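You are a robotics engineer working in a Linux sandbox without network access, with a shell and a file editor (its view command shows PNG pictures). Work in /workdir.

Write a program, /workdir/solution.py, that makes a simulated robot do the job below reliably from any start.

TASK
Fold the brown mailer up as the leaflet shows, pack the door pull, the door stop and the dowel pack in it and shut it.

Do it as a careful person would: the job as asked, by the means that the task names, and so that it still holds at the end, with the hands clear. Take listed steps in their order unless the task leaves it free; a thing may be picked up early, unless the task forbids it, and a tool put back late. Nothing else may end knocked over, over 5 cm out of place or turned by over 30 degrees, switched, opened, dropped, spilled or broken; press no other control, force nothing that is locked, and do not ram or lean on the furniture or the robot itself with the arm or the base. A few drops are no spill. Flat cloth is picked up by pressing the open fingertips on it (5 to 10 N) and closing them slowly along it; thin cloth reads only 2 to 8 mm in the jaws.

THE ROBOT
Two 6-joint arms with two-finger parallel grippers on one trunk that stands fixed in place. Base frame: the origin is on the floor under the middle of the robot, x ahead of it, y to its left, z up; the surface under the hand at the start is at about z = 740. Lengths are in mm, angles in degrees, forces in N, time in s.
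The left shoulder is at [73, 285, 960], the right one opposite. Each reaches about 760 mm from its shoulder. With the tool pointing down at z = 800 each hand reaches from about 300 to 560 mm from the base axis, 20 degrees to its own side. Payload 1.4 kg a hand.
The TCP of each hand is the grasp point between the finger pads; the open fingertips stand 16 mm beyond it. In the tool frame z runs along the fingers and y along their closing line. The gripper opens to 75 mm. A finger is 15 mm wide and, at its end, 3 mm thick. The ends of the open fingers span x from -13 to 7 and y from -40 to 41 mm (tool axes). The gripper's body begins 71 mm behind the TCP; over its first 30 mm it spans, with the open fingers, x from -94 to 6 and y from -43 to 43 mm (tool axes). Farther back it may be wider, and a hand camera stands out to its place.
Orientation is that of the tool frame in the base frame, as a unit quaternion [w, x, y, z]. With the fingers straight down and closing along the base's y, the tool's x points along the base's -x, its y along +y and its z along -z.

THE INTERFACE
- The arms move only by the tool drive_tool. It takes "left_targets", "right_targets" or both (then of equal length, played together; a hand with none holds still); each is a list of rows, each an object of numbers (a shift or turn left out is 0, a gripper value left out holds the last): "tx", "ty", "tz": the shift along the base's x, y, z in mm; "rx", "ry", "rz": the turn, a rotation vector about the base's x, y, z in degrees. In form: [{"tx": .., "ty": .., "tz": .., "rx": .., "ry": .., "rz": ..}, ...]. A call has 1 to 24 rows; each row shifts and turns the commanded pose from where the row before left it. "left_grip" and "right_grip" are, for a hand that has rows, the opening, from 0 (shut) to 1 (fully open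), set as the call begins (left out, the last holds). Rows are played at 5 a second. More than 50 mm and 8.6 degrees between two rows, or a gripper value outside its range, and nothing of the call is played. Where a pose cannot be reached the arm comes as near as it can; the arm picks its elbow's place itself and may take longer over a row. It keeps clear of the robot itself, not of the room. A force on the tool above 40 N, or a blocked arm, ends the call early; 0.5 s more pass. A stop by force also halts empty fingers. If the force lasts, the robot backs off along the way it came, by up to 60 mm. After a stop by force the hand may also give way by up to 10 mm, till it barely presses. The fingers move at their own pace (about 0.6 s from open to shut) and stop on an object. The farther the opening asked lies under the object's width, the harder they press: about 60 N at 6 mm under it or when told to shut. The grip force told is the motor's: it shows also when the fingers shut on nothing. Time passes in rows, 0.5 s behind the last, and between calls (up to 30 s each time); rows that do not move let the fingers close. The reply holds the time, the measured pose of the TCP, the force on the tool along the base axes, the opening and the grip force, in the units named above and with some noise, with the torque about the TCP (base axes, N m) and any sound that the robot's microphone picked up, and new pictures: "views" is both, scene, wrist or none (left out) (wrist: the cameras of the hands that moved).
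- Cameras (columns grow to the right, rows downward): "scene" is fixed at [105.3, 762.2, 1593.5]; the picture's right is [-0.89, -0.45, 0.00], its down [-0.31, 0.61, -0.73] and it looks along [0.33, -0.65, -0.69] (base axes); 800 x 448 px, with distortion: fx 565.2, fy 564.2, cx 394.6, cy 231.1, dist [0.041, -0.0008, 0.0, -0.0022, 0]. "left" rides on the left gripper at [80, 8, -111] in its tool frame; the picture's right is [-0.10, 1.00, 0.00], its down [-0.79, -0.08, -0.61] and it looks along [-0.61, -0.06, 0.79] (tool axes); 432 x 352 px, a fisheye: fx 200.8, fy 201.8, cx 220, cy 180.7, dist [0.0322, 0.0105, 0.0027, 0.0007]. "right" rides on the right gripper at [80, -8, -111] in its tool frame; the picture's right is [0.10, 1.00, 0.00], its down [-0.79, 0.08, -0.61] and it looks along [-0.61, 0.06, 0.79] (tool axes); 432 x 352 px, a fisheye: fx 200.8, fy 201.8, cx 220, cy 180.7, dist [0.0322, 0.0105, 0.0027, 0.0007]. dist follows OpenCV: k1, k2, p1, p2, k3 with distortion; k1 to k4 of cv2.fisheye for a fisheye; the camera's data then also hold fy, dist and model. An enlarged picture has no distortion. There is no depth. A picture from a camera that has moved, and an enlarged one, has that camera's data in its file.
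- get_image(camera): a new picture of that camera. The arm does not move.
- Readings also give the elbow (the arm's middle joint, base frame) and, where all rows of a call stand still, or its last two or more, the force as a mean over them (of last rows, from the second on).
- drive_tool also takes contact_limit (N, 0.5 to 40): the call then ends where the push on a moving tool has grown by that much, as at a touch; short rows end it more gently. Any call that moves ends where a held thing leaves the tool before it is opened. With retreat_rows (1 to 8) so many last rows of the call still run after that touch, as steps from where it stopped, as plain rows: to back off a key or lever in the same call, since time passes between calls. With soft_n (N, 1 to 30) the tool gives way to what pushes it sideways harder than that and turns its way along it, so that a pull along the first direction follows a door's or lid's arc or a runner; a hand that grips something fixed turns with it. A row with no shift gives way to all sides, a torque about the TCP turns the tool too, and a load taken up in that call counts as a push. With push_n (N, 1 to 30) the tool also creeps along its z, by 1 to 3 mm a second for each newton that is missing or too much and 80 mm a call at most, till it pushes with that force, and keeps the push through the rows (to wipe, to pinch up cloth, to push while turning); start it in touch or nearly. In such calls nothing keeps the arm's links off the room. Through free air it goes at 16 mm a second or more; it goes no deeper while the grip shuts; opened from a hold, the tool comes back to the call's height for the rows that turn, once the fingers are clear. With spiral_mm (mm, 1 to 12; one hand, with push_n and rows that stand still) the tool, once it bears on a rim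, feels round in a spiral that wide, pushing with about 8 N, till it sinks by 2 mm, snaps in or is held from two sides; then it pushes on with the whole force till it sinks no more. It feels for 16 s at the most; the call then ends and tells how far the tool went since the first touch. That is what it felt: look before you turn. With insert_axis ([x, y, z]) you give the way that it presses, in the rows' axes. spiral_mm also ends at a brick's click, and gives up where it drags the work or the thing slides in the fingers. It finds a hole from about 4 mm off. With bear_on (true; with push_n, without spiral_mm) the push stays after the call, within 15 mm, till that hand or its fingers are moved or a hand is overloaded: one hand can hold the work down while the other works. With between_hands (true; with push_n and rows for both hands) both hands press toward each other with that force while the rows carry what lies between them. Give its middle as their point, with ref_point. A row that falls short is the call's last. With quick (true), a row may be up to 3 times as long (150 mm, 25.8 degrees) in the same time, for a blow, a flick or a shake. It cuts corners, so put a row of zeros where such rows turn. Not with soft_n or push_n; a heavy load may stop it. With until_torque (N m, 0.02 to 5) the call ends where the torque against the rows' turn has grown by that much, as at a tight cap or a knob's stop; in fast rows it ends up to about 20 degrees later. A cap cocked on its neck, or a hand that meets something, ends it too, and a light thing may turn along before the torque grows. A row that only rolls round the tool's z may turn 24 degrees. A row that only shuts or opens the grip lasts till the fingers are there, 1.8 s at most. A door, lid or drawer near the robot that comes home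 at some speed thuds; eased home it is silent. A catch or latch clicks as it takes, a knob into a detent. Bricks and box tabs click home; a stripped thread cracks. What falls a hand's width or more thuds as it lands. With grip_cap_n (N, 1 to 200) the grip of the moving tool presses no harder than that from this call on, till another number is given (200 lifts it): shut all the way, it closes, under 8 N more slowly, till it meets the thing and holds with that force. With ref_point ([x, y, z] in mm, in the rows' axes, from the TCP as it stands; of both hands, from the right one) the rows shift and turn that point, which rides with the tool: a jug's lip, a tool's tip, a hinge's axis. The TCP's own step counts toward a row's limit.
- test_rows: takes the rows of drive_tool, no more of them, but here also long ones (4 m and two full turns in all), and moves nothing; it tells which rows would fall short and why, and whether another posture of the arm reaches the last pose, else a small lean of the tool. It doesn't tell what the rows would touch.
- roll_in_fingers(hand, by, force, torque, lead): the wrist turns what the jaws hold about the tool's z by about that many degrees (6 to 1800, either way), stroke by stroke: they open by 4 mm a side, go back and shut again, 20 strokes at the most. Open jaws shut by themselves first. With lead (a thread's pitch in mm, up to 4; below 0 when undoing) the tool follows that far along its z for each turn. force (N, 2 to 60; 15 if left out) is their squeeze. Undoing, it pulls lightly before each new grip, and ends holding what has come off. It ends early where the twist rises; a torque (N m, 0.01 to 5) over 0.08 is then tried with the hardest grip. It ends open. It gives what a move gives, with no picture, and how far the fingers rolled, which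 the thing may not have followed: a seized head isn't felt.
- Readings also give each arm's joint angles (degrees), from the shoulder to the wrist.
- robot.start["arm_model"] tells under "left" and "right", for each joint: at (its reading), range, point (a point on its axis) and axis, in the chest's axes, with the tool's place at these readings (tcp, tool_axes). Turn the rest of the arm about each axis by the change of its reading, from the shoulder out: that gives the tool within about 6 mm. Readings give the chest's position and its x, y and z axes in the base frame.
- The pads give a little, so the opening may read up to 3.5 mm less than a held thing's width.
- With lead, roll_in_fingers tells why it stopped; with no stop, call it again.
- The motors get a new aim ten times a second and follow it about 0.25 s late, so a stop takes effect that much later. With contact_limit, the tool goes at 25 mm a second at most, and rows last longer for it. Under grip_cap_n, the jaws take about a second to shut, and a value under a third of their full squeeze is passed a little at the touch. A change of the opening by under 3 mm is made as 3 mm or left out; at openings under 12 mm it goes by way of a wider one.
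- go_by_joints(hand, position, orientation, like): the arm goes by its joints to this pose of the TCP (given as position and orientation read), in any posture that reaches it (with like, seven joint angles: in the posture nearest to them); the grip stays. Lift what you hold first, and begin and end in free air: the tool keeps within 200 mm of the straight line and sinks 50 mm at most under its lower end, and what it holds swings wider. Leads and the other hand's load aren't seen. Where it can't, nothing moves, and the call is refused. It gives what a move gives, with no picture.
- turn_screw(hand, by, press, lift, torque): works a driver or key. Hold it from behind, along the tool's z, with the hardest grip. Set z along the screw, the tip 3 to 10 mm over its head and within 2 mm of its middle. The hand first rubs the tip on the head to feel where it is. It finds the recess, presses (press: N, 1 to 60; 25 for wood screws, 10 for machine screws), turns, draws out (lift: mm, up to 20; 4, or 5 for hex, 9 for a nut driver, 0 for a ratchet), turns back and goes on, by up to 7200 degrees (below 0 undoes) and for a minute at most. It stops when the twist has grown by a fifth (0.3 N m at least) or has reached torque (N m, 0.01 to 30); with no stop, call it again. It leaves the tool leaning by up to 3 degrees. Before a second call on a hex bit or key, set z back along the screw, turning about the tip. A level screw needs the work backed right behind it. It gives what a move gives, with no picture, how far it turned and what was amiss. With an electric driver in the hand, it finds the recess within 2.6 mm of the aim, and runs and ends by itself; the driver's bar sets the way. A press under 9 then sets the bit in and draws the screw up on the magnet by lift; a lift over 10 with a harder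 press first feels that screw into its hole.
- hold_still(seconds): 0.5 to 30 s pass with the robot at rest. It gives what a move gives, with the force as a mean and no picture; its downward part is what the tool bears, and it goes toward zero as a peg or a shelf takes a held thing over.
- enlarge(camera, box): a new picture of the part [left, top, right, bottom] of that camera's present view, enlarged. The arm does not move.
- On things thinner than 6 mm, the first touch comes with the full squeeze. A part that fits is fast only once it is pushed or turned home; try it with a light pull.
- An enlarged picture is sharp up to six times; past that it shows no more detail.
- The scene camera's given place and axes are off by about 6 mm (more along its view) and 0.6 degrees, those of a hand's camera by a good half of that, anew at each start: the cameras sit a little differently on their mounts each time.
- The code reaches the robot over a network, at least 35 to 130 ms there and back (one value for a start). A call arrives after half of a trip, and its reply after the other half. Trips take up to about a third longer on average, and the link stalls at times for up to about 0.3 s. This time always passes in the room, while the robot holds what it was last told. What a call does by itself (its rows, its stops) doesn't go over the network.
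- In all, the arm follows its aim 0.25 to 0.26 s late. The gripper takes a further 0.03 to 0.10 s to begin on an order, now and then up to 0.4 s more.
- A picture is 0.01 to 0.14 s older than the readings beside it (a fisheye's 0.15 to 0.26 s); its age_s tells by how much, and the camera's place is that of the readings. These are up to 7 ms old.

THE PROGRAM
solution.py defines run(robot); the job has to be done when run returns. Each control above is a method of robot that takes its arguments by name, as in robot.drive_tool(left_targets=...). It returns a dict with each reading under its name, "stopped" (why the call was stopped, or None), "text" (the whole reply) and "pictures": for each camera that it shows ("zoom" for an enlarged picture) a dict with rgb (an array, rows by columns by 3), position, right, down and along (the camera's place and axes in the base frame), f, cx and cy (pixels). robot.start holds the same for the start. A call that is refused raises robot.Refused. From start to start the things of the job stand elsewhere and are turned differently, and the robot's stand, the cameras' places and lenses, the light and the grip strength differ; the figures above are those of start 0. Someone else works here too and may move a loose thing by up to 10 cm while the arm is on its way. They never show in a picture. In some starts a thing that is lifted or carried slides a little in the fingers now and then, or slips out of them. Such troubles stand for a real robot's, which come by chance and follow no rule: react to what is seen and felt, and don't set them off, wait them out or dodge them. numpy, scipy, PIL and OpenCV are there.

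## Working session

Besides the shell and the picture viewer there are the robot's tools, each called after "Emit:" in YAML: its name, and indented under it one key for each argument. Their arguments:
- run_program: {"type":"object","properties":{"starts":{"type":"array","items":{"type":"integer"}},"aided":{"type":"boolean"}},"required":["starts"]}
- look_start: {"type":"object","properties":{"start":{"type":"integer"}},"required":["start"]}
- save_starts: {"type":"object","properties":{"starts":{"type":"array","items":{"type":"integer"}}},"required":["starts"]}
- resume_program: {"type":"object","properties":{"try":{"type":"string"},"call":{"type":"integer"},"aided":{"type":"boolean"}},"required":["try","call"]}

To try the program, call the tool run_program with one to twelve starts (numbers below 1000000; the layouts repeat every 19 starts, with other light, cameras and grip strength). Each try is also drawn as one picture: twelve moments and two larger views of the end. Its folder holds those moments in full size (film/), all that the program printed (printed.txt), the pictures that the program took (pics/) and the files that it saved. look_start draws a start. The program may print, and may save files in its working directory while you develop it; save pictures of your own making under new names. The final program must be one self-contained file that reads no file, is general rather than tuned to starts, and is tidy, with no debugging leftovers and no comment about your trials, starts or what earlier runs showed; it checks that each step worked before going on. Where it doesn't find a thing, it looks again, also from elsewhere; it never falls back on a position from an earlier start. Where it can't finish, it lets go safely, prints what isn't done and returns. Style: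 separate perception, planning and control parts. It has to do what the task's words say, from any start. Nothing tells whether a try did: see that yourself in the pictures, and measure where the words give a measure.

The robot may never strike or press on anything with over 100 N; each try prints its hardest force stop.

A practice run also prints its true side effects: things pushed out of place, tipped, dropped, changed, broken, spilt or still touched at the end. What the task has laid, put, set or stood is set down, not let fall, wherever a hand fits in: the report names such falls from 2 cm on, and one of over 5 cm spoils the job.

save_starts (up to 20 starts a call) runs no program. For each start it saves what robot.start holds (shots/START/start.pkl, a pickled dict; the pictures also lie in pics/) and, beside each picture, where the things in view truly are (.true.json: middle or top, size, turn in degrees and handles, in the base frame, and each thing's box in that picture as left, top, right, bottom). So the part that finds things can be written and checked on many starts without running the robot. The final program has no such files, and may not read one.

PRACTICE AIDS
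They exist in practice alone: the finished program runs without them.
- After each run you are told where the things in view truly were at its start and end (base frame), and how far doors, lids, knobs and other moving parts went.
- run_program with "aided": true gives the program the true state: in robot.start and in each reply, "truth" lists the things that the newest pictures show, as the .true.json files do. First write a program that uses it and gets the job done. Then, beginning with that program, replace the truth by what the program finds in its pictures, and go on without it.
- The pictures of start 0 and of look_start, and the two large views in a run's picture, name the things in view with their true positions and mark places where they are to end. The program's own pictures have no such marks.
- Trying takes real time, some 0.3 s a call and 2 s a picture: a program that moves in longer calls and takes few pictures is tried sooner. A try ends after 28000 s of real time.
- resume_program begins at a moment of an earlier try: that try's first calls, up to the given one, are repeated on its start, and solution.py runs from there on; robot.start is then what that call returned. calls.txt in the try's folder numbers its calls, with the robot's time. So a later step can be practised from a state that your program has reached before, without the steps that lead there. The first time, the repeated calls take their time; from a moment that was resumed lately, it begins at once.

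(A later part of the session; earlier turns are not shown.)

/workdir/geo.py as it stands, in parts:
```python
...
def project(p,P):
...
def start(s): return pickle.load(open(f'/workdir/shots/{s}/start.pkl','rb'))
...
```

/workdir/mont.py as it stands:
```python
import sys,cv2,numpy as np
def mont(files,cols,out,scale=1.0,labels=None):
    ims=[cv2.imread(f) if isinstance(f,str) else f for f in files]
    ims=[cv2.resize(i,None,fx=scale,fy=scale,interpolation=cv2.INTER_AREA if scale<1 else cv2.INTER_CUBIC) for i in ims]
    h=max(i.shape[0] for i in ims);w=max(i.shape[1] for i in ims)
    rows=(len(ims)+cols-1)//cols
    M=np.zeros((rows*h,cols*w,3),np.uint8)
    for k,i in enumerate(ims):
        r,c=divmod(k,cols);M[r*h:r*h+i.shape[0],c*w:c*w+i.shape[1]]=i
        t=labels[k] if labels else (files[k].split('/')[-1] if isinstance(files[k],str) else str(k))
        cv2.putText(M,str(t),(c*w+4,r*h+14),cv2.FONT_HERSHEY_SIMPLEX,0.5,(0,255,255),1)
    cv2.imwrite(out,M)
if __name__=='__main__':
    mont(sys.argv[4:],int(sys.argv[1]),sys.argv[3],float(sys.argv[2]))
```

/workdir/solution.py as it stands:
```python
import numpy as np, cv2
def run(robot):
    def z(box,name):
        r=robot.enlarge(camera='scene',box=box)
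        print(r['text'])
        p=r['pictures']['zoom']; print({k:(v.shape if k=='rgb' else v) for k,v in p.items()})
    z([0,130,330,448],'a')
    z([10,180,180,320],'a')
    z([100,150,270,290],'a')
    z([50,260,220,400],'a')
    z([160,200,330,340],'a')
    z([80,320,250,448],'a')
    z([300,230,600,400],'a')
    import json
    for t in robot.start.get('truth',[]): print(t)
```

```bash
cd /workdir; cat > dev.py <<'E'
# development helpers
import numpy as np, pickle, time
from scipy.spatial.transform import Rotation as Rot
from kin import *
np.set_printoptions(precision=1,suppress=True,linewidth=200)
def q2R(q): return Rot.from_quat([q[1],q[2],q[3],q[0]]).as_matrix()
def R2q(R): q=Rot.from_matrix(R).as_quat();return [float(q[3]),float(q[0]),float(q[1]),float(q[2])]
def rv(R): return np.degrees(Rot.from_matrix(R).as_rotvec())
def Rv(v): return Rot.from_rotvec(np.radians(v)).as_matrix()
def Rz(a): return Rv([0,0,a])
DOWN=np.diag([-1.,1,-1])
def tool(az,tilt=0,roll=0):
    "fingers lean out towards azimuth az by tilt; roll about the fingers"
    return Rz(az)@Rv([0,-tilt,0])@DOWN@Rz(roll)
class Bot:
    def __init__(s,robot):
        s.r=robot;s.last=robot.start;s.log=[]
        s.cmd={h:s.pose(h) for h in('left','right')}
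    def pose(s,h): return np.array(s.last[h+'_position']),q2R(s.last[h+'_orientation'])
    def F(s,h): return np.array(s.last[h+'_wrist_force'])
    def note(s,r):
        if 'left_position' in r: s.last=r
        s.log.append({k:v for k,v in r.items()});return r
    def rows(s,h,way,n):
        pass
    def path(s,ways,step=45,astep=8,grip=None,still=0,**kw):
        "ways: {hand:[(p,R),...]} equal lengths"
        hs=list(ways);cur={h:s.cmd[h] for h in hs};rows={h:[] for h in hs}
        for i in range(len(ways[hs[0]])):
            d={h:(np.array(ways[h][i][0],float)-cur[h][0],rv(ways[h][i][1]@cur[h][1].T)) for h in hs}
            n=max(1,int(np.ceil(max(max(np.linalg.norm(a)/step,np.linalg.norm(b)/astep) for a,b in d.values()))))
            for h in hs:
                rows[h]+=[dict(zip(['tx','ty','tz','rx','ry','rz'],map(float,np.r_[d[h][0],d[h][1]]/n)))]*n
                cur[h]=(np.array(ways[h][i][0],float),ways[h][i][1])
        for h in hs: rows[h]+=[{'tx':0}]*still
        N=len(rows[hs[0]]);views=kw.pop('views',None)
        for a in range(0,N,24):
            k=dict(kw)
            for h in hs:
                k[h+'_targets']=rows[h][a:a+24]
                if grip and h in grip:k[h+'_grip']=grip[h]
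            if views and a+24>=N:k['views']=views
            r=s.note(s.r.drive_tool(**k))
            if r['stopped']:
                print('  stopped:',r['stopped'])
                for h in hs:s.cmd[h]=s.pose(h)
                return r
        for h in hs:s.cmd[h]=cur[h]
        return r
    def move(s,h,p,R=None,grip=None,**kw):
        return s.path({h:[(p,s.cmd[h][1] if R is None else R)]},grip=None if grip is None else {h:grip},**kw)
    def show(s,h,tag=''):
        p,R=s.pose(h);print(tag,h,'t',s.last['t'],'p',p,'err',p-s.cmd[h][0],rv(R@s.cmd[h][1].T),'F',s.F(h),'gap',s.last[h+'_finger_gap'])
    def pic(s,c):
        r=s.r.get_image(camera=c);r=dict(r);r['at']={k:v for k,v in s.last.items() if k not in('pictures','text','truth')};s.log.append(r);return r
    def zoom(s,c,box):
        r=dict(s.r.enlarge(camera=c,box=box));r['cam']=c;r['at']={k:v for k,v in s.last.items() if k not in('pictures','text','truth')};s.log.append(r);return r
    def save(s,n='log.pkl'): pickle.dump(s.log,open(n,'wb'))
E
cat > build.py <<'E'
import sys,re
out=''
for f in sys.argv[1:]:
    t=open(f).read()
    t=re.sub(r'^from (kin|geo|dev|model|vis) import \*\n','',t,flags=re.M)
    out+=t+'\n'
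open('solution.py','w').write(out)
E
cat > e1.py <<'E'
from dev import *
import os
def run(robot):
    print(os.getcwd(),os.listdir('.'))
    b=Bot(robot);T0=time.time()
    b.move('left',[250,380,950],tool(0),still=2);b.show('left')
    print(b.last['text'])
    for i in range(3):
        b.move('left',b.cmd['left'][0],still=2);b.show('left','still')
    b.move('right',[250,-380,950],tool(0),still=2);b.show('right')
    r=b.pic('scene');print(r['text'],r.keys())
    print('real',time.time()-T0)
    for p,az,t,ro in [([400,-100,950],30,0,0),([380,-50,1000],35,10,0),([450,-50,900],30,20,0),([350,-100,850],30,0,0),([350,-100,850],30,0,60),([350,-100,850],30,0,-60),([350,-100,850],30,30,0),([500,0,850],35,30,0),([500,0,850],35,30,80),([500,0,850],35,30,-80),([350,-200,900],0,0,0),([380,0,800],40,0,0)]:
        b.move('right',p,tool(az,t,ro),still=3,views='wrist');b.show('right')
        b.zoom('right',[60,20,380,280])
    print('real',time.time()-T0)
    b.move('right',[350,-330,800],tool(0),grip=0,still=2);b.show('right')
    r=b.move('right',[350,-330,740],contact_limit=4,step=5);b.show('right','touch');print(r['text'])
    b.move('right',b.cmd['right'][0],still=3);b.show('right','still')
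    b.pic('right');b.pic('scene')
    for i in range(6):
        b.move('right',b.cmd['right'][0]+[0,0,-2],still=3);b.show('right','down')
    for i in range(9):
        b.move('right',b.cmd['right'][0]+[0,0,2],still=3);b.show('right','up')
    print('real',time.time()-T0)
    b.save()
E
python3 build.py kin.py dev.py e1.py
```

```text
(no output)
```

Emit:
run_program:
  starts: [7]
  aided: true

```text
start 7: the program ran to its end; ended at 72 s after 50 calls; force stops 0; side effects: none; picture: runs/003_start7/film.png
truly, at the start (base frame, mm): brown mailer middle [377.0, 8.0, 741.0], turned -99.0 degrees; door pull middle [326.0, 421.0, 748.0], turned 169.0 degrees; brown mailer inside top [381.0, 7.0, 743.0], turned -99.0 degrees; door stop middle [426.0, -435.0, 748.0], turned 173.0 degrees; dowel pack middle [592.0, -265.0, 748.0], turned -109.0 degrees; brown mailer front wall middle [278.0, 25.0, 741.0], turned to 0.0 degrees (shut 90.0, open 0.0); brown mailer left front ear middle [301.0, 156.0, 741.0], turned to -0.0 degrees (shut 90.0, open 0.0); brown mailer right front ear middle [257.0, -108.0, 741.0], turned to -0.0 degrees (shut 90.0, open 0.0); brown mailer right wall top middle [346.0, -174.0, 741.0], turned to 0.0 degrees (shut 90.0, open 0.0); brown mailer right outer wall middle [353.0, -135.0, 741.0], turned to 0.0 degrees (shut 90.0, open 0.0); brown mailer right inner wall middle [340.0, -213.0, 741.0], turned to 0.0 degrees (shut 90.0, open 0.0); brown mailer left outer wall middle [401.0, 151.0, 741.0], turned to 0.0 degrees (shut 90.0, open 0.0); brown mailer right back ear middle [453.0, -140.0, 741.0], turned to 0.0 degrees (shut 90.0, open 0.0); brown mailer left wall top middle [407.0, 190.0, 741.0], turned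 to 0.0 degrees (shut 90.0, open 0.0); brown mailer left inner wall middle [414.0, 229.0, 741.0], turned to 0.0 degrees (shut 90.0, open 0.0); brown mailer back wall middle [476.0, -8.0, 741.0], turned to -0.0 degrees (shut 90.0, open 0.0)
truly, at the end (base frame, mm): brown mailer middle [377.0, 8.0, 741.0], turned -99.0 degrees; door pull middle [326.0, 421.0, 748.0], turned 169.0 degrees; brown mailer inside top [381.0, 7.0, 743.0], turned -99.0 degrees; door stop middle [426.0, -435.0, 748.0], turned 173.0 degrees; dowel pack middle [592.0, -265.0, 748.0], turned -109.0 degrees; brown mailer right inner wall middle [340.0, -213.0, 741.0], turned to 0.0 degrees (shut 90.0, open 0.0); brown mailer right wall top middle [346.0, -174.0, 741.0], turned to 0.0 degrees (shut 90.0, open 0.0); brown mailer right outer wall middle [353.0, -135.0, 741.0], turned to 0.0 degrees (shut 90.0, open 0.0); brown mailer right back ear middle [453.0, -140.0, 741.0], turned to 0.0 degrees (shut 90.0, open 0.0); brown mailer right front ear middle [257.0, -108.0, 741.0], turned to -0.0 degrees (shut 90.0, open 0.0); brown mailer right lid wing middle [554.0, -148.0, 741.0], turned to 0.0 degrees (shut 90.0, open 0.0); brown mailer left inner wall middle [414.0, 229.0, 741.0], turned to 0.0 degrees (shut 90.0, open 0.0); brown mailer left front ear middle [301.0, 156.0, 741.0], turned to -0.0 degrees (shut 90.0, open 0.0); brown mailer left wall top middle [407.0, 190.0, 741.0], turned to 0.0 degrees (shut 90.0, open 0.0); brown mailer left outer wall middle [401.0, 151.0, 741.0], turned to 0.0 degrees (shut 90.0, open 0.0); brown mailer back wall middle [476.0, -8.0, 741.0], turned to -0.0 degrees (shut 90.0, open 0.0)
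truly, parts that move: brown mailer front wall turns from 90 (shut) to 0 (open) degrees: 0 at the start, 0 to 0 on the way, 0 at the end; brown mailer left front ear turns from 90 (shut) to 0 (open) degrees: -0 at the start, -0 to -0 on the way, -0 at the end; brown mailer right front ear turns from 90 (shut) to 0 (open) degrees: -0 at the start, -0 to -0 on the way, -0 at the end; brown mailer right wall top turns from 90 (shut) to 0 (open) degrees: 0 at the start, 0 to 0 on the way, 0 at the end; brown mailer right outer wall turns from 90 (shut) to 0 (open) degrees: 0 at the start, 0 to 0 on the way, 0 at the end; brown mailer right inner wall turns from 90 (shut) to 0 (open) degrees: 0 at the start, 0 to 0 on the way, 0 at the end; brown mailer left outer wall turns from 90 (shut) to 0 (open) degrees: 0 at the start, 0 to 0 on the way, 0 at the end; brown mailer right back ear turns from 90 (shut) to 0 (open) degrees: 0 at the start, 0 to 0 on the way, 0 at the end
 [-0.6, -0.1, -0.2]
left_wrist_torque: [0.01, -0.01, 0.01]
left_finger_gap: 75.0
left_gripper_force: 0.0
left_joint angles: [-18.8, -5.9, 0.0, 116.3, 69.6, 90.3, -18.6]
left_elbow: [53.1, 298.0, 1222.9]
right_position: [354.4, -331.3, 756.0]
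right_orientation: [0.004, 0.004, 1.0, -0.005]
right_wrist_force: [-0.3, 0.9, 2.7]
right_wrist_torque: [0.01, -0.01, 0.01]
right_finger_gap: 0.0
right_gripper_force: 40.2
right_joint angles: [-5.1, 33.4, 0.0, 117.2, 28.9, 90.4, -4.7]
right_elbow: [225.0, -315.2, 1180.0]
right joints allow a turn about the tool's z of: [130.0, -120.0]
chest position: [0.2, -0.0, 960.1]
chest axes: [[1.0, 0.0, 0.0], [0.0, 1.0, -0.0001], [0.0, 0.0001, 1.0]]
stopped in row 12 (right hand): the force on the tool changed by as much as was asked; the commanded pose now lies on the row's line, as far along as the tool got
still right t 51.2 p [ 354.4 -331.3  756. ] err [0. 0. 0.] [ 0.   0.1 -0. ] F [-0.6  0.1  0.2] gap 0.0
down right t 52.7 p [ 354.4 -331.1  756. ] err [0.  0.2 2. ] [0.1 0.  0.1] F [-0.5 -0.2  1.3] gap 0.0
down right t 54.1 p [ 354.4 -331.1  756. ] err [0.  0.2 4. ] [0.1 0.1 0.1] F [-0.2  0.9  2.7] gap 0.0
down right t 55.5 p [ 354.4 -331.4  755.9] err [ 0.  -0.1  5.9] [0.1 0.1 0.1] F [-0.1  0.1  4.1] gap 0.0
down right t 56.8 p [ 354.4 -331.2  755.9] err [0.  0.1 7.9] [0.1 0.  0.1] F [-1.3 -0.3  5.7] gap 0.0
down right t 58.2 p [ 354.4 -331.1  755.9] err [0.  0.2 9.9] [0.1 0.  0.1] F [-0.9 -0.4  7.3] gap 0.0
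down right t 59.6 p [ 354.4 -331.1  755.8] err [ 0.   0.2 11.8] [0.1 0.  0.1] F [-0.6  1.   7.9] gap 0.0
up right t 61.0 p [ 354.4 -331.1  755.8] err [0.  0.2 9.8] [0.1 0.  0.1] F [-0.9  0.1  8.2] gap 0.0
up right t 62.3 p [ 354.4 -331.1  755.9] err [0.  0.2 7.9] [0.1 0.  0.1] F [-0.5 -0.9  6.1] gap 0.0
up right t 63.7 p [ 354.4 -331.1  755.9] err [0.  0.2 5.9] [0.1 0.  0.1] F [-0.9 -0.4  4.6] gap 0.0
up right t 65.1 p [ 354.5 -331.1  756. ] err [0.1 0.2 4. ] [0.1 0.  0.1] F [0.2 0.8 2.9] gap 0.0
up right t 66.5 p [ 354.5 -331.1  756. ] err [0.1 0.2 2. ] [0.1 0.  0.1] F [-0.2 -0.7  1.8] gap 0.0
up right t 67.9 p [ 354.4 -331.   756. ] err [0.  0.3 0. ] [0.1 0.  0.1] F [ 0.1 -0.1  1.4] gap 0.0
up right t 69.2 p [ 354.3 -331.4  756.1] err [-0.1 -0.1 -1.9] [ 0.1 -0.   0. ] F [-0.3 -0.5 -0.3] gap 0.0
up right t 70.6 p [ 353.8 -331.   756.4] err [-0.6  0.3 -3.6] [0.1 0.1 0.1] F [ 0.8 -0.7 -1.2] gap 0.0
up right t 72.0 p [ 352.5 -330.6  756.5] err [-1.9  0.7 -5.5] [0.2 0.5 0.1] F [ 1.9 -0.5 -0.8] gap 0.0
real 60.45559763908386
```

```bash
cd /workdir; ls runs/003_start7; head -c 7000 runs/003_start7/printed.txt; head -20 runs/003_start7/calls.txt | cut -c1-200
```

```text
calls.txt
film
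film.png
log.pkl
pics
printed.txt
solution.py
/workdir/runs/003_start7 ['.link', 'solution.py', 'printed.txt', 'pics']
 left t 2.4 p [247.5 379.3 954.9] err [-2.5 -0.7  4.9] [ 0.5 -0.3  0.5] F [ 0.4 -1.3  0.9] gap 75.0
t: 2.4
left_position: [247.5, 379.3, 954.9]
left_orientation: [0.003, -0.004, 1.0, 0.004]
left_wrist_force: [0.4, -1.3, 0.9]
left_mean force: [-0.28, 0.13, 1.25]
left_wrist_torque: [-0.02, 0.01, 0.02]
left_finger_gap: 75.0
left_gripper_force: 0.0
left_joint angles: [-18.8, -6.1, 0.0, 116.0, 69.6, 90.3, -18.4]
left_elbow: [52.8, 297.0, 1223.1]
right_position: [296.6, -152.5, 1006.3]
right_orientation: [-0.002, -0.003, 1.0, 0.004]
right_wrist_force: [-0.8, -0.8, 0.0]
right_mean force: [0.16, -0.12, 0.21]
right_wrist_torque: [-0.02, 0.01, 0.0]
right_finger_gap: 75.0
right_gripper_force: 0.1
right_joint angles: [27.4, 10.1, 0.0, 87.6, 82.3, 89.4, 27.2]
right_elbow: [119.0, -269.0, 1220.1]
left joints allow a turn about the tool's z of: [100.0, -150.0]
chest position: [0.2, -0.0, 960.1]
chest axes: [[1.0, 0.0, 0.0], [0.0, 1.0, 0.0], [0.0, 0.0, 1.0]]
still left t 3.5 p [247.5 379.4 954.8] err [-2.5 -0.6  4.8] [ 0.3 -0.3  0.2] F [ 1.  -0.5  1.3] gap 75.0
still left t 4.7 p [247.4 379.4 954.8] err [-2.6 -0.6  4.8] [ 0.3 -0.3  0.2] F [-0.8 -0.8  0.8] gap 75.0
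still left t 5.9 p [247.4 379.4 954.7] err [-2.6 -0.6  4.7] [ 0.3 -0.3  0.2] F [0.1 0.1 0.4] gap 75.0
 right t 8.1 p [ 252.3 -375.8  951.3] err [2.3 4.2 1.3] [ 0.   0.2 -0.6] F [ 1.2 -1.1  1. ] gap 75.0
taken dict_keys(['stopped', 'text', 'taken', 'truth', 'pictures', 'at'])
real 5.702581882476807
 right t 10.9 p [ 398.5 -103.2  953.7] err [-1.5 -3.2  3.7] [ 0.7 -0.3  0. ] F [-4.5 -2.1 -2. ] gap 75.0
 right t 12.6 p [375.4 -52.7 991.1] err [-4.6 -2.7 -8.9] [-1.1  2.   0.7] F [-0.5 -0.9 -1.1] gap 75.0
 right t 14.4 p [448.9 -45.  909. ] err [-1.1  5.   9. ] [ 0.8 -0.3  0.5] F [ 0.2 -0.5  0.7] gap 75.0
 right t 16.3 p [ 354.4 -103.   841.5] err [ 4.4 -3.  -8.5] [-0.8  0.3  0.2] F [ 1.6  1.1 -0.7] gap 75.0
 right t 19.2 p [349.  -99.9 845.5] err [-1.   0.1 -4.5] [-0.8  0.9  1. ] F [2.5 1.8 0.4] gap 75.0
 right t 23.4 p [ 351.6 -102.9  844.9] err [ 1.6 -2.9 -5.1] [-1.   0.6 -1.1] F [ 3.1  1.7 -0.6] gap 75.0
 right t 26.5 p [347.2 -97.1 846.2] err [-2.8  2.9 -3.8] [-0.5  1.2  1.4] F [1.3 1.4 0. ] gap 75.0
 right t 28.8 p [497.9   1.8 854.3] err [-2.1  1.8  4.3] [ 0.5 -0.7 -0.4] F [-3.8 -2.  -0.8] gap 75.0
 right t 32.0 p [497.4   1.5 837.8] err [ -2.6   1.5 -12.2] [-1.4  1.2  0.7] F [ 3.2  2.  -1. ] gap 75.0
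 right t 37.3 p [499.8  -3.2 838.1] err [ -0.2  -3.2 -11.9] [-0.4  1.9 -0.8] F [ 3.3  0.8 -1. ] gap 75.0
 right t 41.5 p [ 356.2 -198.3  896.3] err [ 6.2  1.7 -3.7] [-0.6 -0.5  1. ] F [ 1.8  0.9 -0.1] gap 75.0
 right t 44.0 p [380.4   0.6 805.4] err [0.4 0.6 5.4] [ 0.2 -0.6 -0.6] F [-2.3 -2.1  0.4] gap 75.0
real 37.01811957359314
 right t 46.7 p [ 348.1 -330.9  796.3] err [-1.9 -0.9 -3.7] [-0.3  0.9 -0.3] F [ 2.8 -0.2 -0.4] gap 0.0
  stopped: stopped in row 12 (right hand): the force on the tool changed by as much as was asked; the commanded pose now lies on the row's line, as far along as the tool got
touch right t 49.8 p [ 354.4 -331.3  756. ] err [0. 0. 0.] [0. 0. 0.] F [-0.3  0.9  2.7] gap 0.0
t: 49.8
left_position: [246.4, 379.3, 953.1]
left_orientation: [-0.001, -0.002, 1.0, 0.002]
left_wrist_force: [-0.6, -0.1, -0.2]
left_wrist_torque: [0.01, -0.01, 0.01]
left_finger_gap: 75.0
left_gripper_force: 0.0
left_joint angles: [-18.8, -5.9, 0.0, 116.3, 69.6, 90.3, -18.6]
left_elbow: [53.1, 298.0, 1222.9]
right_position: [354.4, -331.3, 756.0]
right_orientation: [0.004, 0.004, 1.0, -0.005]
right_wrist_force: [-0.3, 0.9, 2.7]
right_wrist_torque: [0.01, -0.01, 0.01]
right_finger_gap: 0.0
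right_gripper_force: 40.2
right_joint angles: [-5.1, 33.4, 0.0, 117.2, 28.9, 90.4, -4.7]
right_elbow: [225.0, -315.2, 1180.0]
right joints allow a turn about the tool's z of: [130.0, -120.0]
chest position: [0.2, -0.0, 960.1]
chest axes: [[1.0, 0.0, 0.0], [0.0, 1.0, -0.0001], [0.0, 0.0001, 1.0]]
stopped in row 12 (right hand): the force on the tool changed by as much as was asked; the commanded pose now lies on the row's line, as far along as the tool got
still right t 51.2 p [ 354.4 -331.3  756. ] err [0. 0. 0.] [ 0.   0.1 -0. ] F [-0.6  0.1  0.2] gap 0.0
down right t 52.7 p [ 354.4 -331.1  756. ] err [0.  0.2 2. ] [0.1 0.  0.1] F [-0.5 -0.2  1.3] gap 0.0
down right t 54.1 p [ 354.4 -331.1  756. ] err [0.  0.2 4. ] [0.1 0.1 0.1] F [-0.2  0.9  2.7] gap 0.0
down right t 55.5 p [ 354.4 -331.4  755.9] err [ 0.  -0.1  5.9] [0.1 0.1 0.1] F [-0.1  0.1  4.1] gap 0.0
down right t 56.8 p [ 354.4 -331.2  755.9] err [0.  0.1 7.9] [0.1 0.  0.1] F [-1.3 -0.3  5.7] gap 0.0
down right t 58.2 p [ 354.4 -331.1  755.9] err [0.  0.2 9.9] [0.1 0.  0.1] F [-0.9 -0.4  7.3] gap 0.0
down right t 59.6 p [ 354.4 -331.1  755.8] err [ 0.   0.2 11.8] [0.1 0.  0.1] F [-0.6  1.   7.9] gap 0.0
up right t 61.0 p [ 354.4 -331.1  755.8] err [0.  0.2 9.8] [0.1 0.  0.1] F [-0.9  0.1  8.2] gap 0.0
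up right t 62.3 p [ 354.4 -331.1  755.9] err [0.  0.2 7.9] [0.1 0.  0.1] F [-0.5 -0.9  6.1] gap 0.0
up right t 63.7 p [ 354.4 -331.1  755.9] err [0.  0.2 5.9] [0.1 0.  0.1] F [-0.9 -0.4  4.6] gap 0.0
up right t 65.1 p [ 354.5 -331.1  756. ] err [0.1 0.2 4. ] [0.1 0.  0.1] F [0.2 0.8 2.9] gap 0.0
up right t 66.5 p [ 354.5 -331.1  756. ] err [0.1 0.2 2. ] [0.1 0.  0.1] F [-0.2 -0.7  1.8] gap 0.0
up right t 67.9 p [ 354.4 -331.   756. ] err [0.  0.3 0. ] [0.1 0.  0.1] F [ 0.1 -0.1  1.4] gap 0.0
up right t 69.2 p [ 354.3 -331.4  756.1] err [-0.1 -0.1 -1.9] [ 0.1 -0.   0. ] F [-0.3 -0.5 -0.3] gap 0.0
up right t 70.6 p [ 353.8 -331.   756.4] err [-0.6  0.3 -3.6] [0.1 0.1 0.1] F [ 0.8 -0.7 -1.2] gap 0.0
up right t 72.0 p [ 352.5 -330.6  756.5] err [-1.9  0.7 -5.5] [0.2 0.5 0.1] F [ 1.9 -0.5 -0.8] gap 0.0
real 60.45559763908386
1 2.4 s drive_tool
2 3.5 s drive_tool
3 4.7 s drive_tool
4 5.9 s drive_tool
5 8.1 s drive_tool
6 8.2 s get_image
7 10.9 s drive_tool
8 11.0 s enlarge
9 12.6 s drive_tool
10 12.7 s enlarge
11 14.4 s drive_tool
12 14.5 s enlarge
13 16.3 s drive_tool
14 16.4 s enlarge
15 19.2 s drive_tool
16 19.3 s enlarge
17 23.4 s drive_tool
18 23.5 s enlarge
19 26.5 s drive_tool
20 26.6 s enlarge
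```

```bash
cd /workdir; python3 - <<'E'
from dev import *
from geo import *
from mont import mont
L=pickle.load(open('runs/003_start7/log.pkl','rb'))
d=start(7);k=Kin(d['arm_model']['right'])
ims=[]
for r in L:
    if 'right_position' in r and 'right' in r.get('pictures',{}):
        q=np.array(r['right_joint angles'])[J];p,R=k.fk(q)
        Rm=q2R(r['right_orientation']);c=r['pictures']['right']
        print(q,p-r['right_position'],rv(R@Rm.T),Rm.T@(c['position']-r['right_position']),(Rm.T@c['along'])*100)
    if 'zoom' in r.get('pictures',{}):
        ims.append(r['pictures']['zoom']['rgb'][...,::-1]);z=r['pictures']['zoom']
print({k:v for k,v in z.items() if k!='rgb'},z['rgb'].shape)
mont(ims,4,'tmp/a.png')
E
```

```text
[30.  37.9 59.8 81.7 89.6  0. ] [-0.1 -0.1  0.5] [-0. -0. -0.] [  80.3   -6.8 -111. ] [-60.8   6.   79.1]
[37.9 33.4 57.7 81.  90.   2.2] [-0.1  0.3  0.5] [ 0.1 -0.1 -0. ] [  80.3   -6.9 -110.6] [-60.9   6.1  79.1]
[33.1 34.8 75.3 49.3 90.3  2.6] [-0.2 -0.3 -0.5] [-0.   0.1  0. ] [  80.2   -7.1 -110.7] [-60.8   6.2  79.1]
[33.6 34.1 92.4 54.2 90.5  3.4] [-0.4 -0.3 -0.1] [-0.  0.  0.] [  80.5   -7.3 -111.1] [-60.9   6.2  79. ]
[28.8 29.2 99.1 52.8 90.3 57.7] [0.3 0.4 0.2] [ 0.  -0.1  0.1] [  81.    -7.2 -110.6] [-60.9   6.1  79.1]
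[ 39.7  30.4  97.5  53.2  90.3 -49.2] [-0.2  0.4  0.1] [ 0. -0.  0.] [  79.5   -7.7 -110.9] [-60.9   6.2  79.1]
[ 35.6  10.1 127.8  13.4  91.8   3.8] [0.3 0.1 0.3] [ 0. -0. -0.] [  80.2   -7.3 -111.1] [-60.9   6.   79.1]
[34.6 43.9 75.3 29.9 90.1  0. ] [-0.  -0.1 -0. ] [-0.  -0.1 -0.1] [  80.1   -6.8 -110.6] [-61.    5.9  79. ]
[29.2 42.  85.8 24.1 87.4 74. ] [-0.3 -0.2 -0.2] [-0.  -0.1  0. ] [  81.5   -7.7 -110.7] [-60.9   6.1  79.1]
[ 39.1  41.7  86.2  24.   91.7 -75.2] [ 0.2 -0.5 -0.2] [-0.   0.1 -0.1] [  79.6   -8.1 -110.7] [-60.9   6.2  79.1]
[17.1 20.4 99.5 59.8 90.7 16.1] [0.2 0.2 0.4] [-0. -0. -0.] [  80.5   -6.8 -110.9] [-60.8   5.9  79.2]
[42.9 55.1 63.6 60.7 90.2  3.5] [-0.4 -0.4 -0.1] [0.  0.1 0. ] [  80.1   -7.4 -110.9] [-61.    6.1  79. ]
{'position': array([321.9, -56.4, 915.4]), 'right': array([-0.7,  0.7, -0. ]), 'down': array([0.6, 0.6, 0.6]), 'along': array([ 0.4,  0.4, -0.8]), 'f': 168.2, 'cx': 215.8, 'cy': 267.5, 'age_s': 0.199} (432, 432, 3)
```

View /workdir/tmp/a.png

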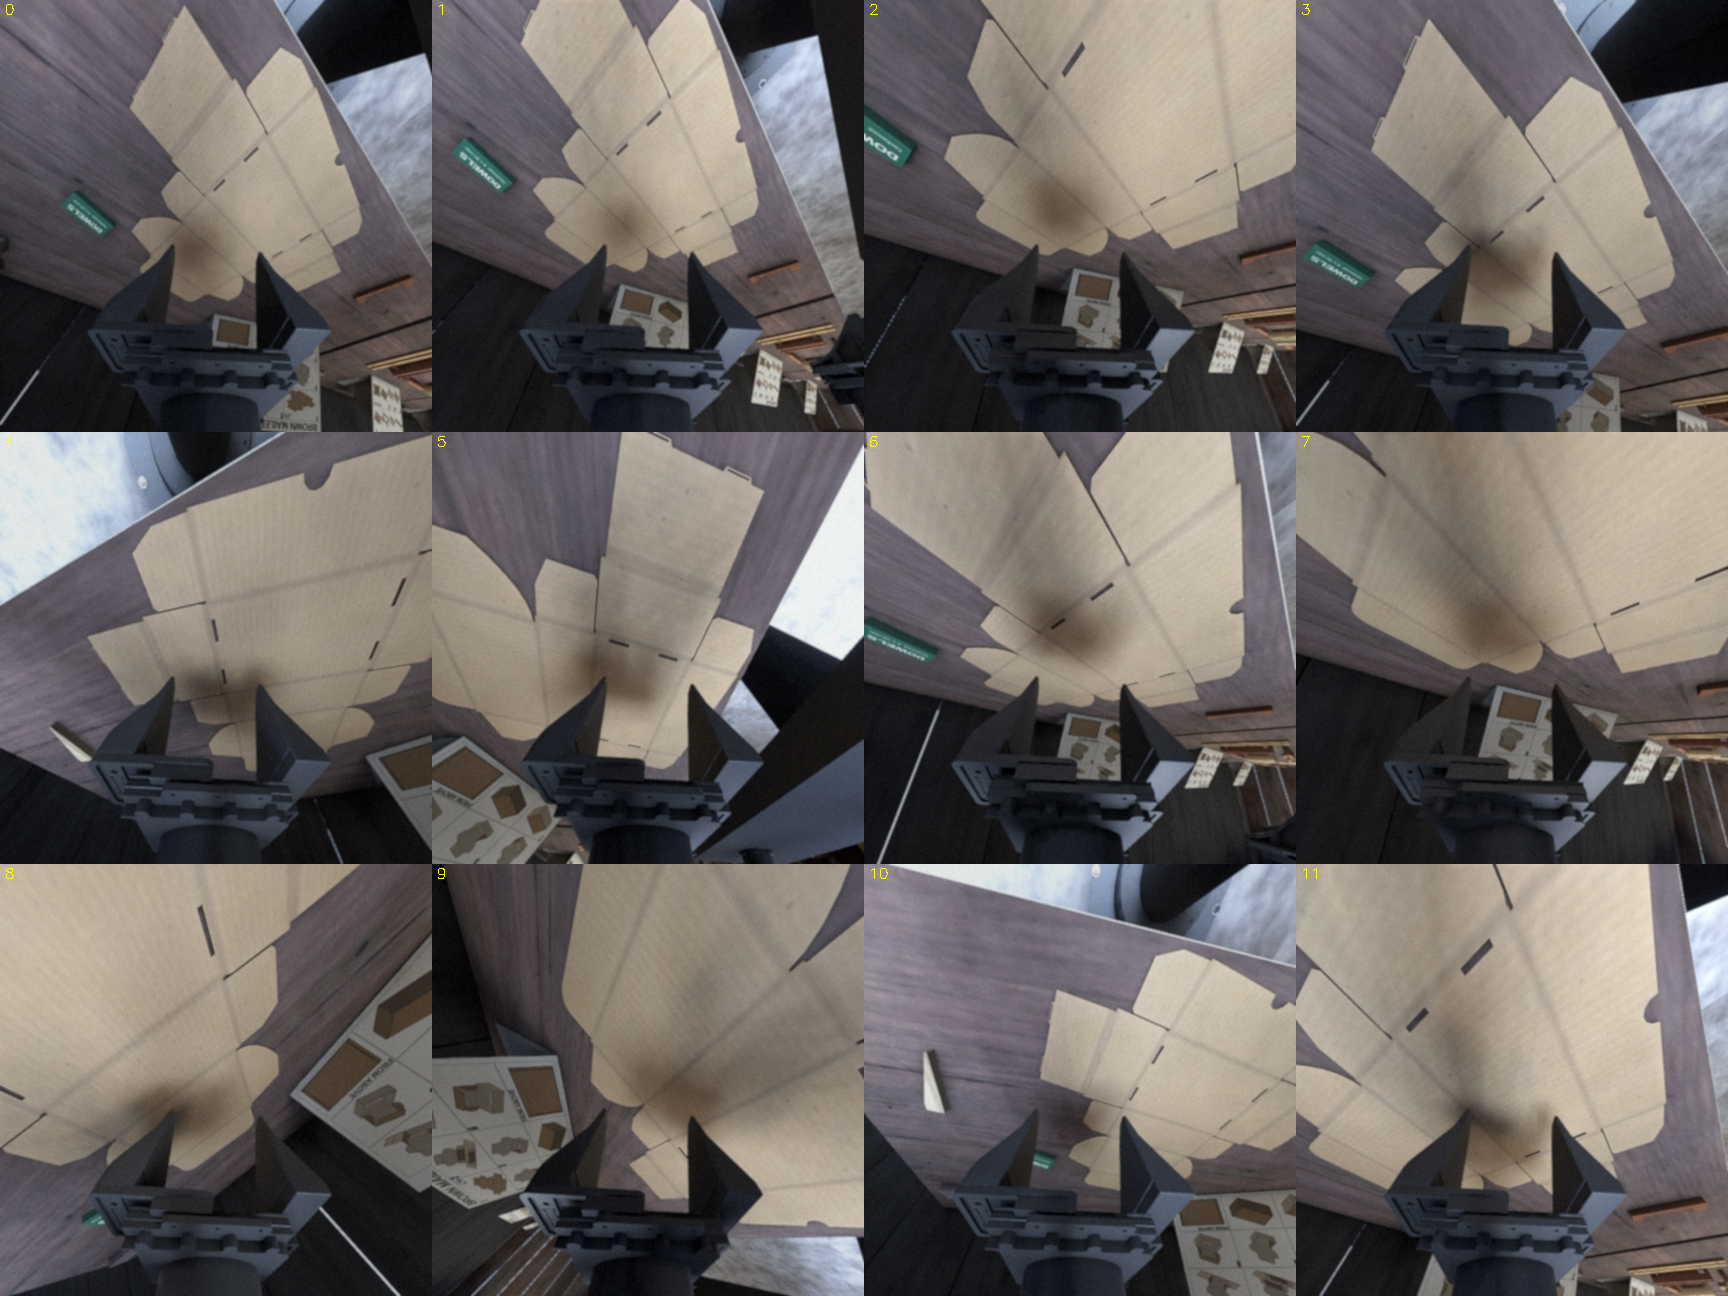

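```bash
cd /workdir; cat > e2.py <<'E'
from dev import *
from geo import *
def run(robot):
    b=Bot(robot)
    b.path({'left':[([200,520,980],tool(40))],'right':[([250,-200,1000],tool(20))]},still=2)
    b.move('right',[100,-600,950],tool(-80),still=2)
    r=b.pic('scene');sc=r['pictures']['scene']
    m=[t for t in robot.start['truth'] if t['name']=='brown mailer'][0]
    def zoomat(P,w):
        uv,_=project(sc,P);b.zoom('scene',[int(uv[0]-w),int(uv[1]-w*0.56),int(uv[0]+w),int(uv[1]+w*.56)])
    for u,v,w in [(0,90,190),(0,0,70),(150,0,70),(-150,0,70),(0,230,70),(120,200,70),(-120,200,70),(0,-100,70)]:
        zoomat(np.array(m['centre'])+Rz(m['yaw'])@[u,v,0],w)
    for t in robot.start['truth']:
        if t['name'] in('door pull','door stop','dowel pack'): zoomat(t['centre'],60)
    b.move('right',[250,-250,900],tool(20),still=2)
    P=np.array([400,-150,830.])
    for R,g in [(tool(20,45,0),1),(tool(20,45,0),0),(tool(20,45,80),0),(tool(20,45,80),1),(tool(20,45,-80),0)]:
        b.move('right',P,R,grip=g,still=4);p,R=b.pose('right');zoomat(p-R[:,2]*50,100)
    b.save()
E
python3 build.py kin.py geo.py dev.py e2.py
```

```text
(no output)
```

Emit:
run_program:
  starts: [15]
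  aided: true

```text
start 15: the program ran to its end; ended at 27 s after 25 calls; force stops 0; side effects: none; picture: runs/004_start15/film.png
truly, at the start (base frame, mm): brown mailer middle [404.0, -89.0, 741.0], turned 40.0 degrees; door pull middle [373.0, 333.0, 748.0], turned 37.0 degrees; brown mailer inside top [402.0, -86.0, 743.0], turned 40.0 degrees; door stop middle [469.0, -408.0, 748.0], turned -77.0 degrees; dowel pack middle [592.0, -385.0, 748.0], turned 36.0 degrees; brown mailer lid middle [276.0, 63.0, 741.0], turned to -0.0 degrees (shut 90.0, open 0.0); brown mailer tuck flap middle [215.0, 136.0, 741.0], turned to -0.0 degrees (shut 90.0, open 0.0); brown mailer back wall middle [340.0, -12.0, 741.0], turned to -0.0 degrees (shut 90.0, open 0.0); brown mailer left lid wing middle [181.0, -16.0, 741.0], turned to 0.0 degrees (shut 90.0, open 0.0); brown mailer right lid wing middle [371.0, 144.0, 741.0], turned to 0.0 degrees (shut 90.0, open 0.0); brown mailer left back ear middle [238.0, -99.0, 741.0], turned to 0.0 degrees (shut 90.0, open 0.0); brown mailer right back ear middle [443.0, 73.0, 741.0], turned to 0.0 degrees (shut 90.0, open 0.0); brown mailer left outer wall middle [293.0, -183.0, 741.0], turned to 0.0 degrees (shut 90.0, open 0.0); brown mailer right outer wall middle [515.0, 4.0, 741.0], turned to -0.0 degrees (shut 90.0, open 0.0); brown mailer left wall top middle [263.0, -208.0, 741.0], turned to 0.0 degrees (shut 90.0, open 0.0); brown mailer left inner wall middle [233.0, -233.0, 741.0], turned to 0.0 degrees (shut 90.0, open 0.0)
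truly, at the end (base frame, mm): brown mailer middle [404.0, -89.0, 741.0], turned 40.0 degrees; door pull middle [373.0, 333.0, 748.0], turned 37.0 degrees; brown mailer inside top [402.0, -86.0, 743.0], turned 40.0 degrees; door stop middle [469.0, -408.0, 748.0], turned -77.0 degrees; dowel pack middle [592.0, -385.0, 748.0], turned 36.0 degrees; brown mailer front wall middle [469.0, -166.0, 741.0], turned to 0.0 degrees (shut 90.0, open 0.0); brown mailer left front ear middle [366.0, -251.0, 741.0], turned to -0.0 degrees (shut 90.0, open 0.0); brown mailer left outer wall middle [293.0, -183.0, 741.0], turned to 0.0 degrees (shut 90.0, open 0.0); brown mailer left wall top middle [263.0, -208.0, 741.0], turned to 0.0 degrees (shut 90.0, open 0.0); brown mailer back wall middle [340.0, -12.0, 741.0], turned to -0.0 degrees (shut 90.0, open 0.0); brown mailer left back ear middle [238.0, -99.0, 741.0], turned to 0.0 degrees (shut 90.0, open 0.0); brown mailer right front ear middle [571.0, -79.0, 741.0], turned to -0.0 degrees (shut 90.0, open 0.0); brown mailer left inner wall middle [233.0, -233.0, 741.0], turned to 0.0 degrees (shut 90.0, open 0.0); brown mailer right outer wall middle [515.0, 4.0, 741.0], turned to -0.0 degrees (shut 90.0, open 0.0); brown mailer right back ear middle [443.0, 73.0, 741.0], turned to 0.0 degrees (shut 90.0, open 0.0); brown mailer right wall top middle [546.0, 30.0, 741.0], turned to 0.0 degrees (shut 90.0, open 0.0)
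truly, parts that move: brown mailer lid turns from 90 (shut) to 0 (open) degrees: -0 at the start, -0 to -0 on the way, -0 at the end; brown mailer tuck flap turns from 90 (shut) to 0 (open) degrees: -0 at the start, -0 to -0 on the way, -0 at the end; brown mailer back wall turns from 90 (shut) to 0 (open) degrees: -0 at the start, -0 to -0 on the way, -0 at the end; brown mailer left lid wing turns from 90 (shut) to 0 (open) degrees: 0 at the start, 0 to 0 on the way, 0 at the end; brown mailer right lid wing turns from 90 (shut) to 0 (open) degrees: 0 at the start, 0 to 0 on the way, 0 at the end; brown mailer left back ear turns from 90 (shut) to 0 (open) degrees: 0 at the start, 0 to 0 on the way, 0 at the end; brown mailer right back ear turns from 90 (shut) to 0 (open) degrees: 0 at the start, 0 to 0 on the way, 0 at the end; brown mailer left outer wall turns from 90 (shut) to 0 (open) degrees: 0 at the start, 0 to 0 on the way, 0 at the end
```

```bash
cd /workdir; python3 - <<'E'
from dev import *
from geo import *
from mont import mont
L=pickle.load(open('runs/004_start15/log.pkl','rb'))
Z=[r['pictures']['zoom'] for r in L if 'zoom' in r.get('pictures',{})]
print(len(Z),[z['f'] for z in Z])
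mont([np.clip(z['rgb'][...,::-1]*1.7,0,255).astype('u1') for z in Z[8:]],2,'tmp/b.png')
res=0.4
us=np.arange(-290,290,res);vs=np.arange(350,-160,-res)
U,V=np.meshgrid(us,vs)
P=np.stack([U,V,0*U+2],-1)@Rz(40).T+[404,-89,741]
out=None
for z in Z[:8]:
    uv,ok=project(z,P);m=(uv[...,0]>2)&(uv[...,0]<797)&(uv[...,1]>2)&(uv[...,1]<445)
    im=cv2.remap(z['rgb'],uv[...,0].astype('f4'),uv[...,1].astype('f4'),cv2.INTER_LINEAR)
    if out is None: out=im
    out[m]=im[m]
out=np.clip(out[...,::-1]*1.6,0,255).astype('u1').copy()
cv2.imwrite('tmp/flat.png',out)
for u in range(-250,290,50):
    for v in range(-150,350,50): cv2.drawMarker(out,(int((u+290)/res),int((350-v)/res)),(0,0,255),cv2.MARKER_CROSS,7)
cv2.imwrite('tmp/a.png',out)
E
```

```text
16 [904.1, 2443.8, 2443.8, 2424.0, 2449.4, 2419.0, 2454.5, 2442.4, 2855.6, 2862.0, 2859.0, 1707.9, 1707.9, 1709.2, 1709.2, 1709.2]
```

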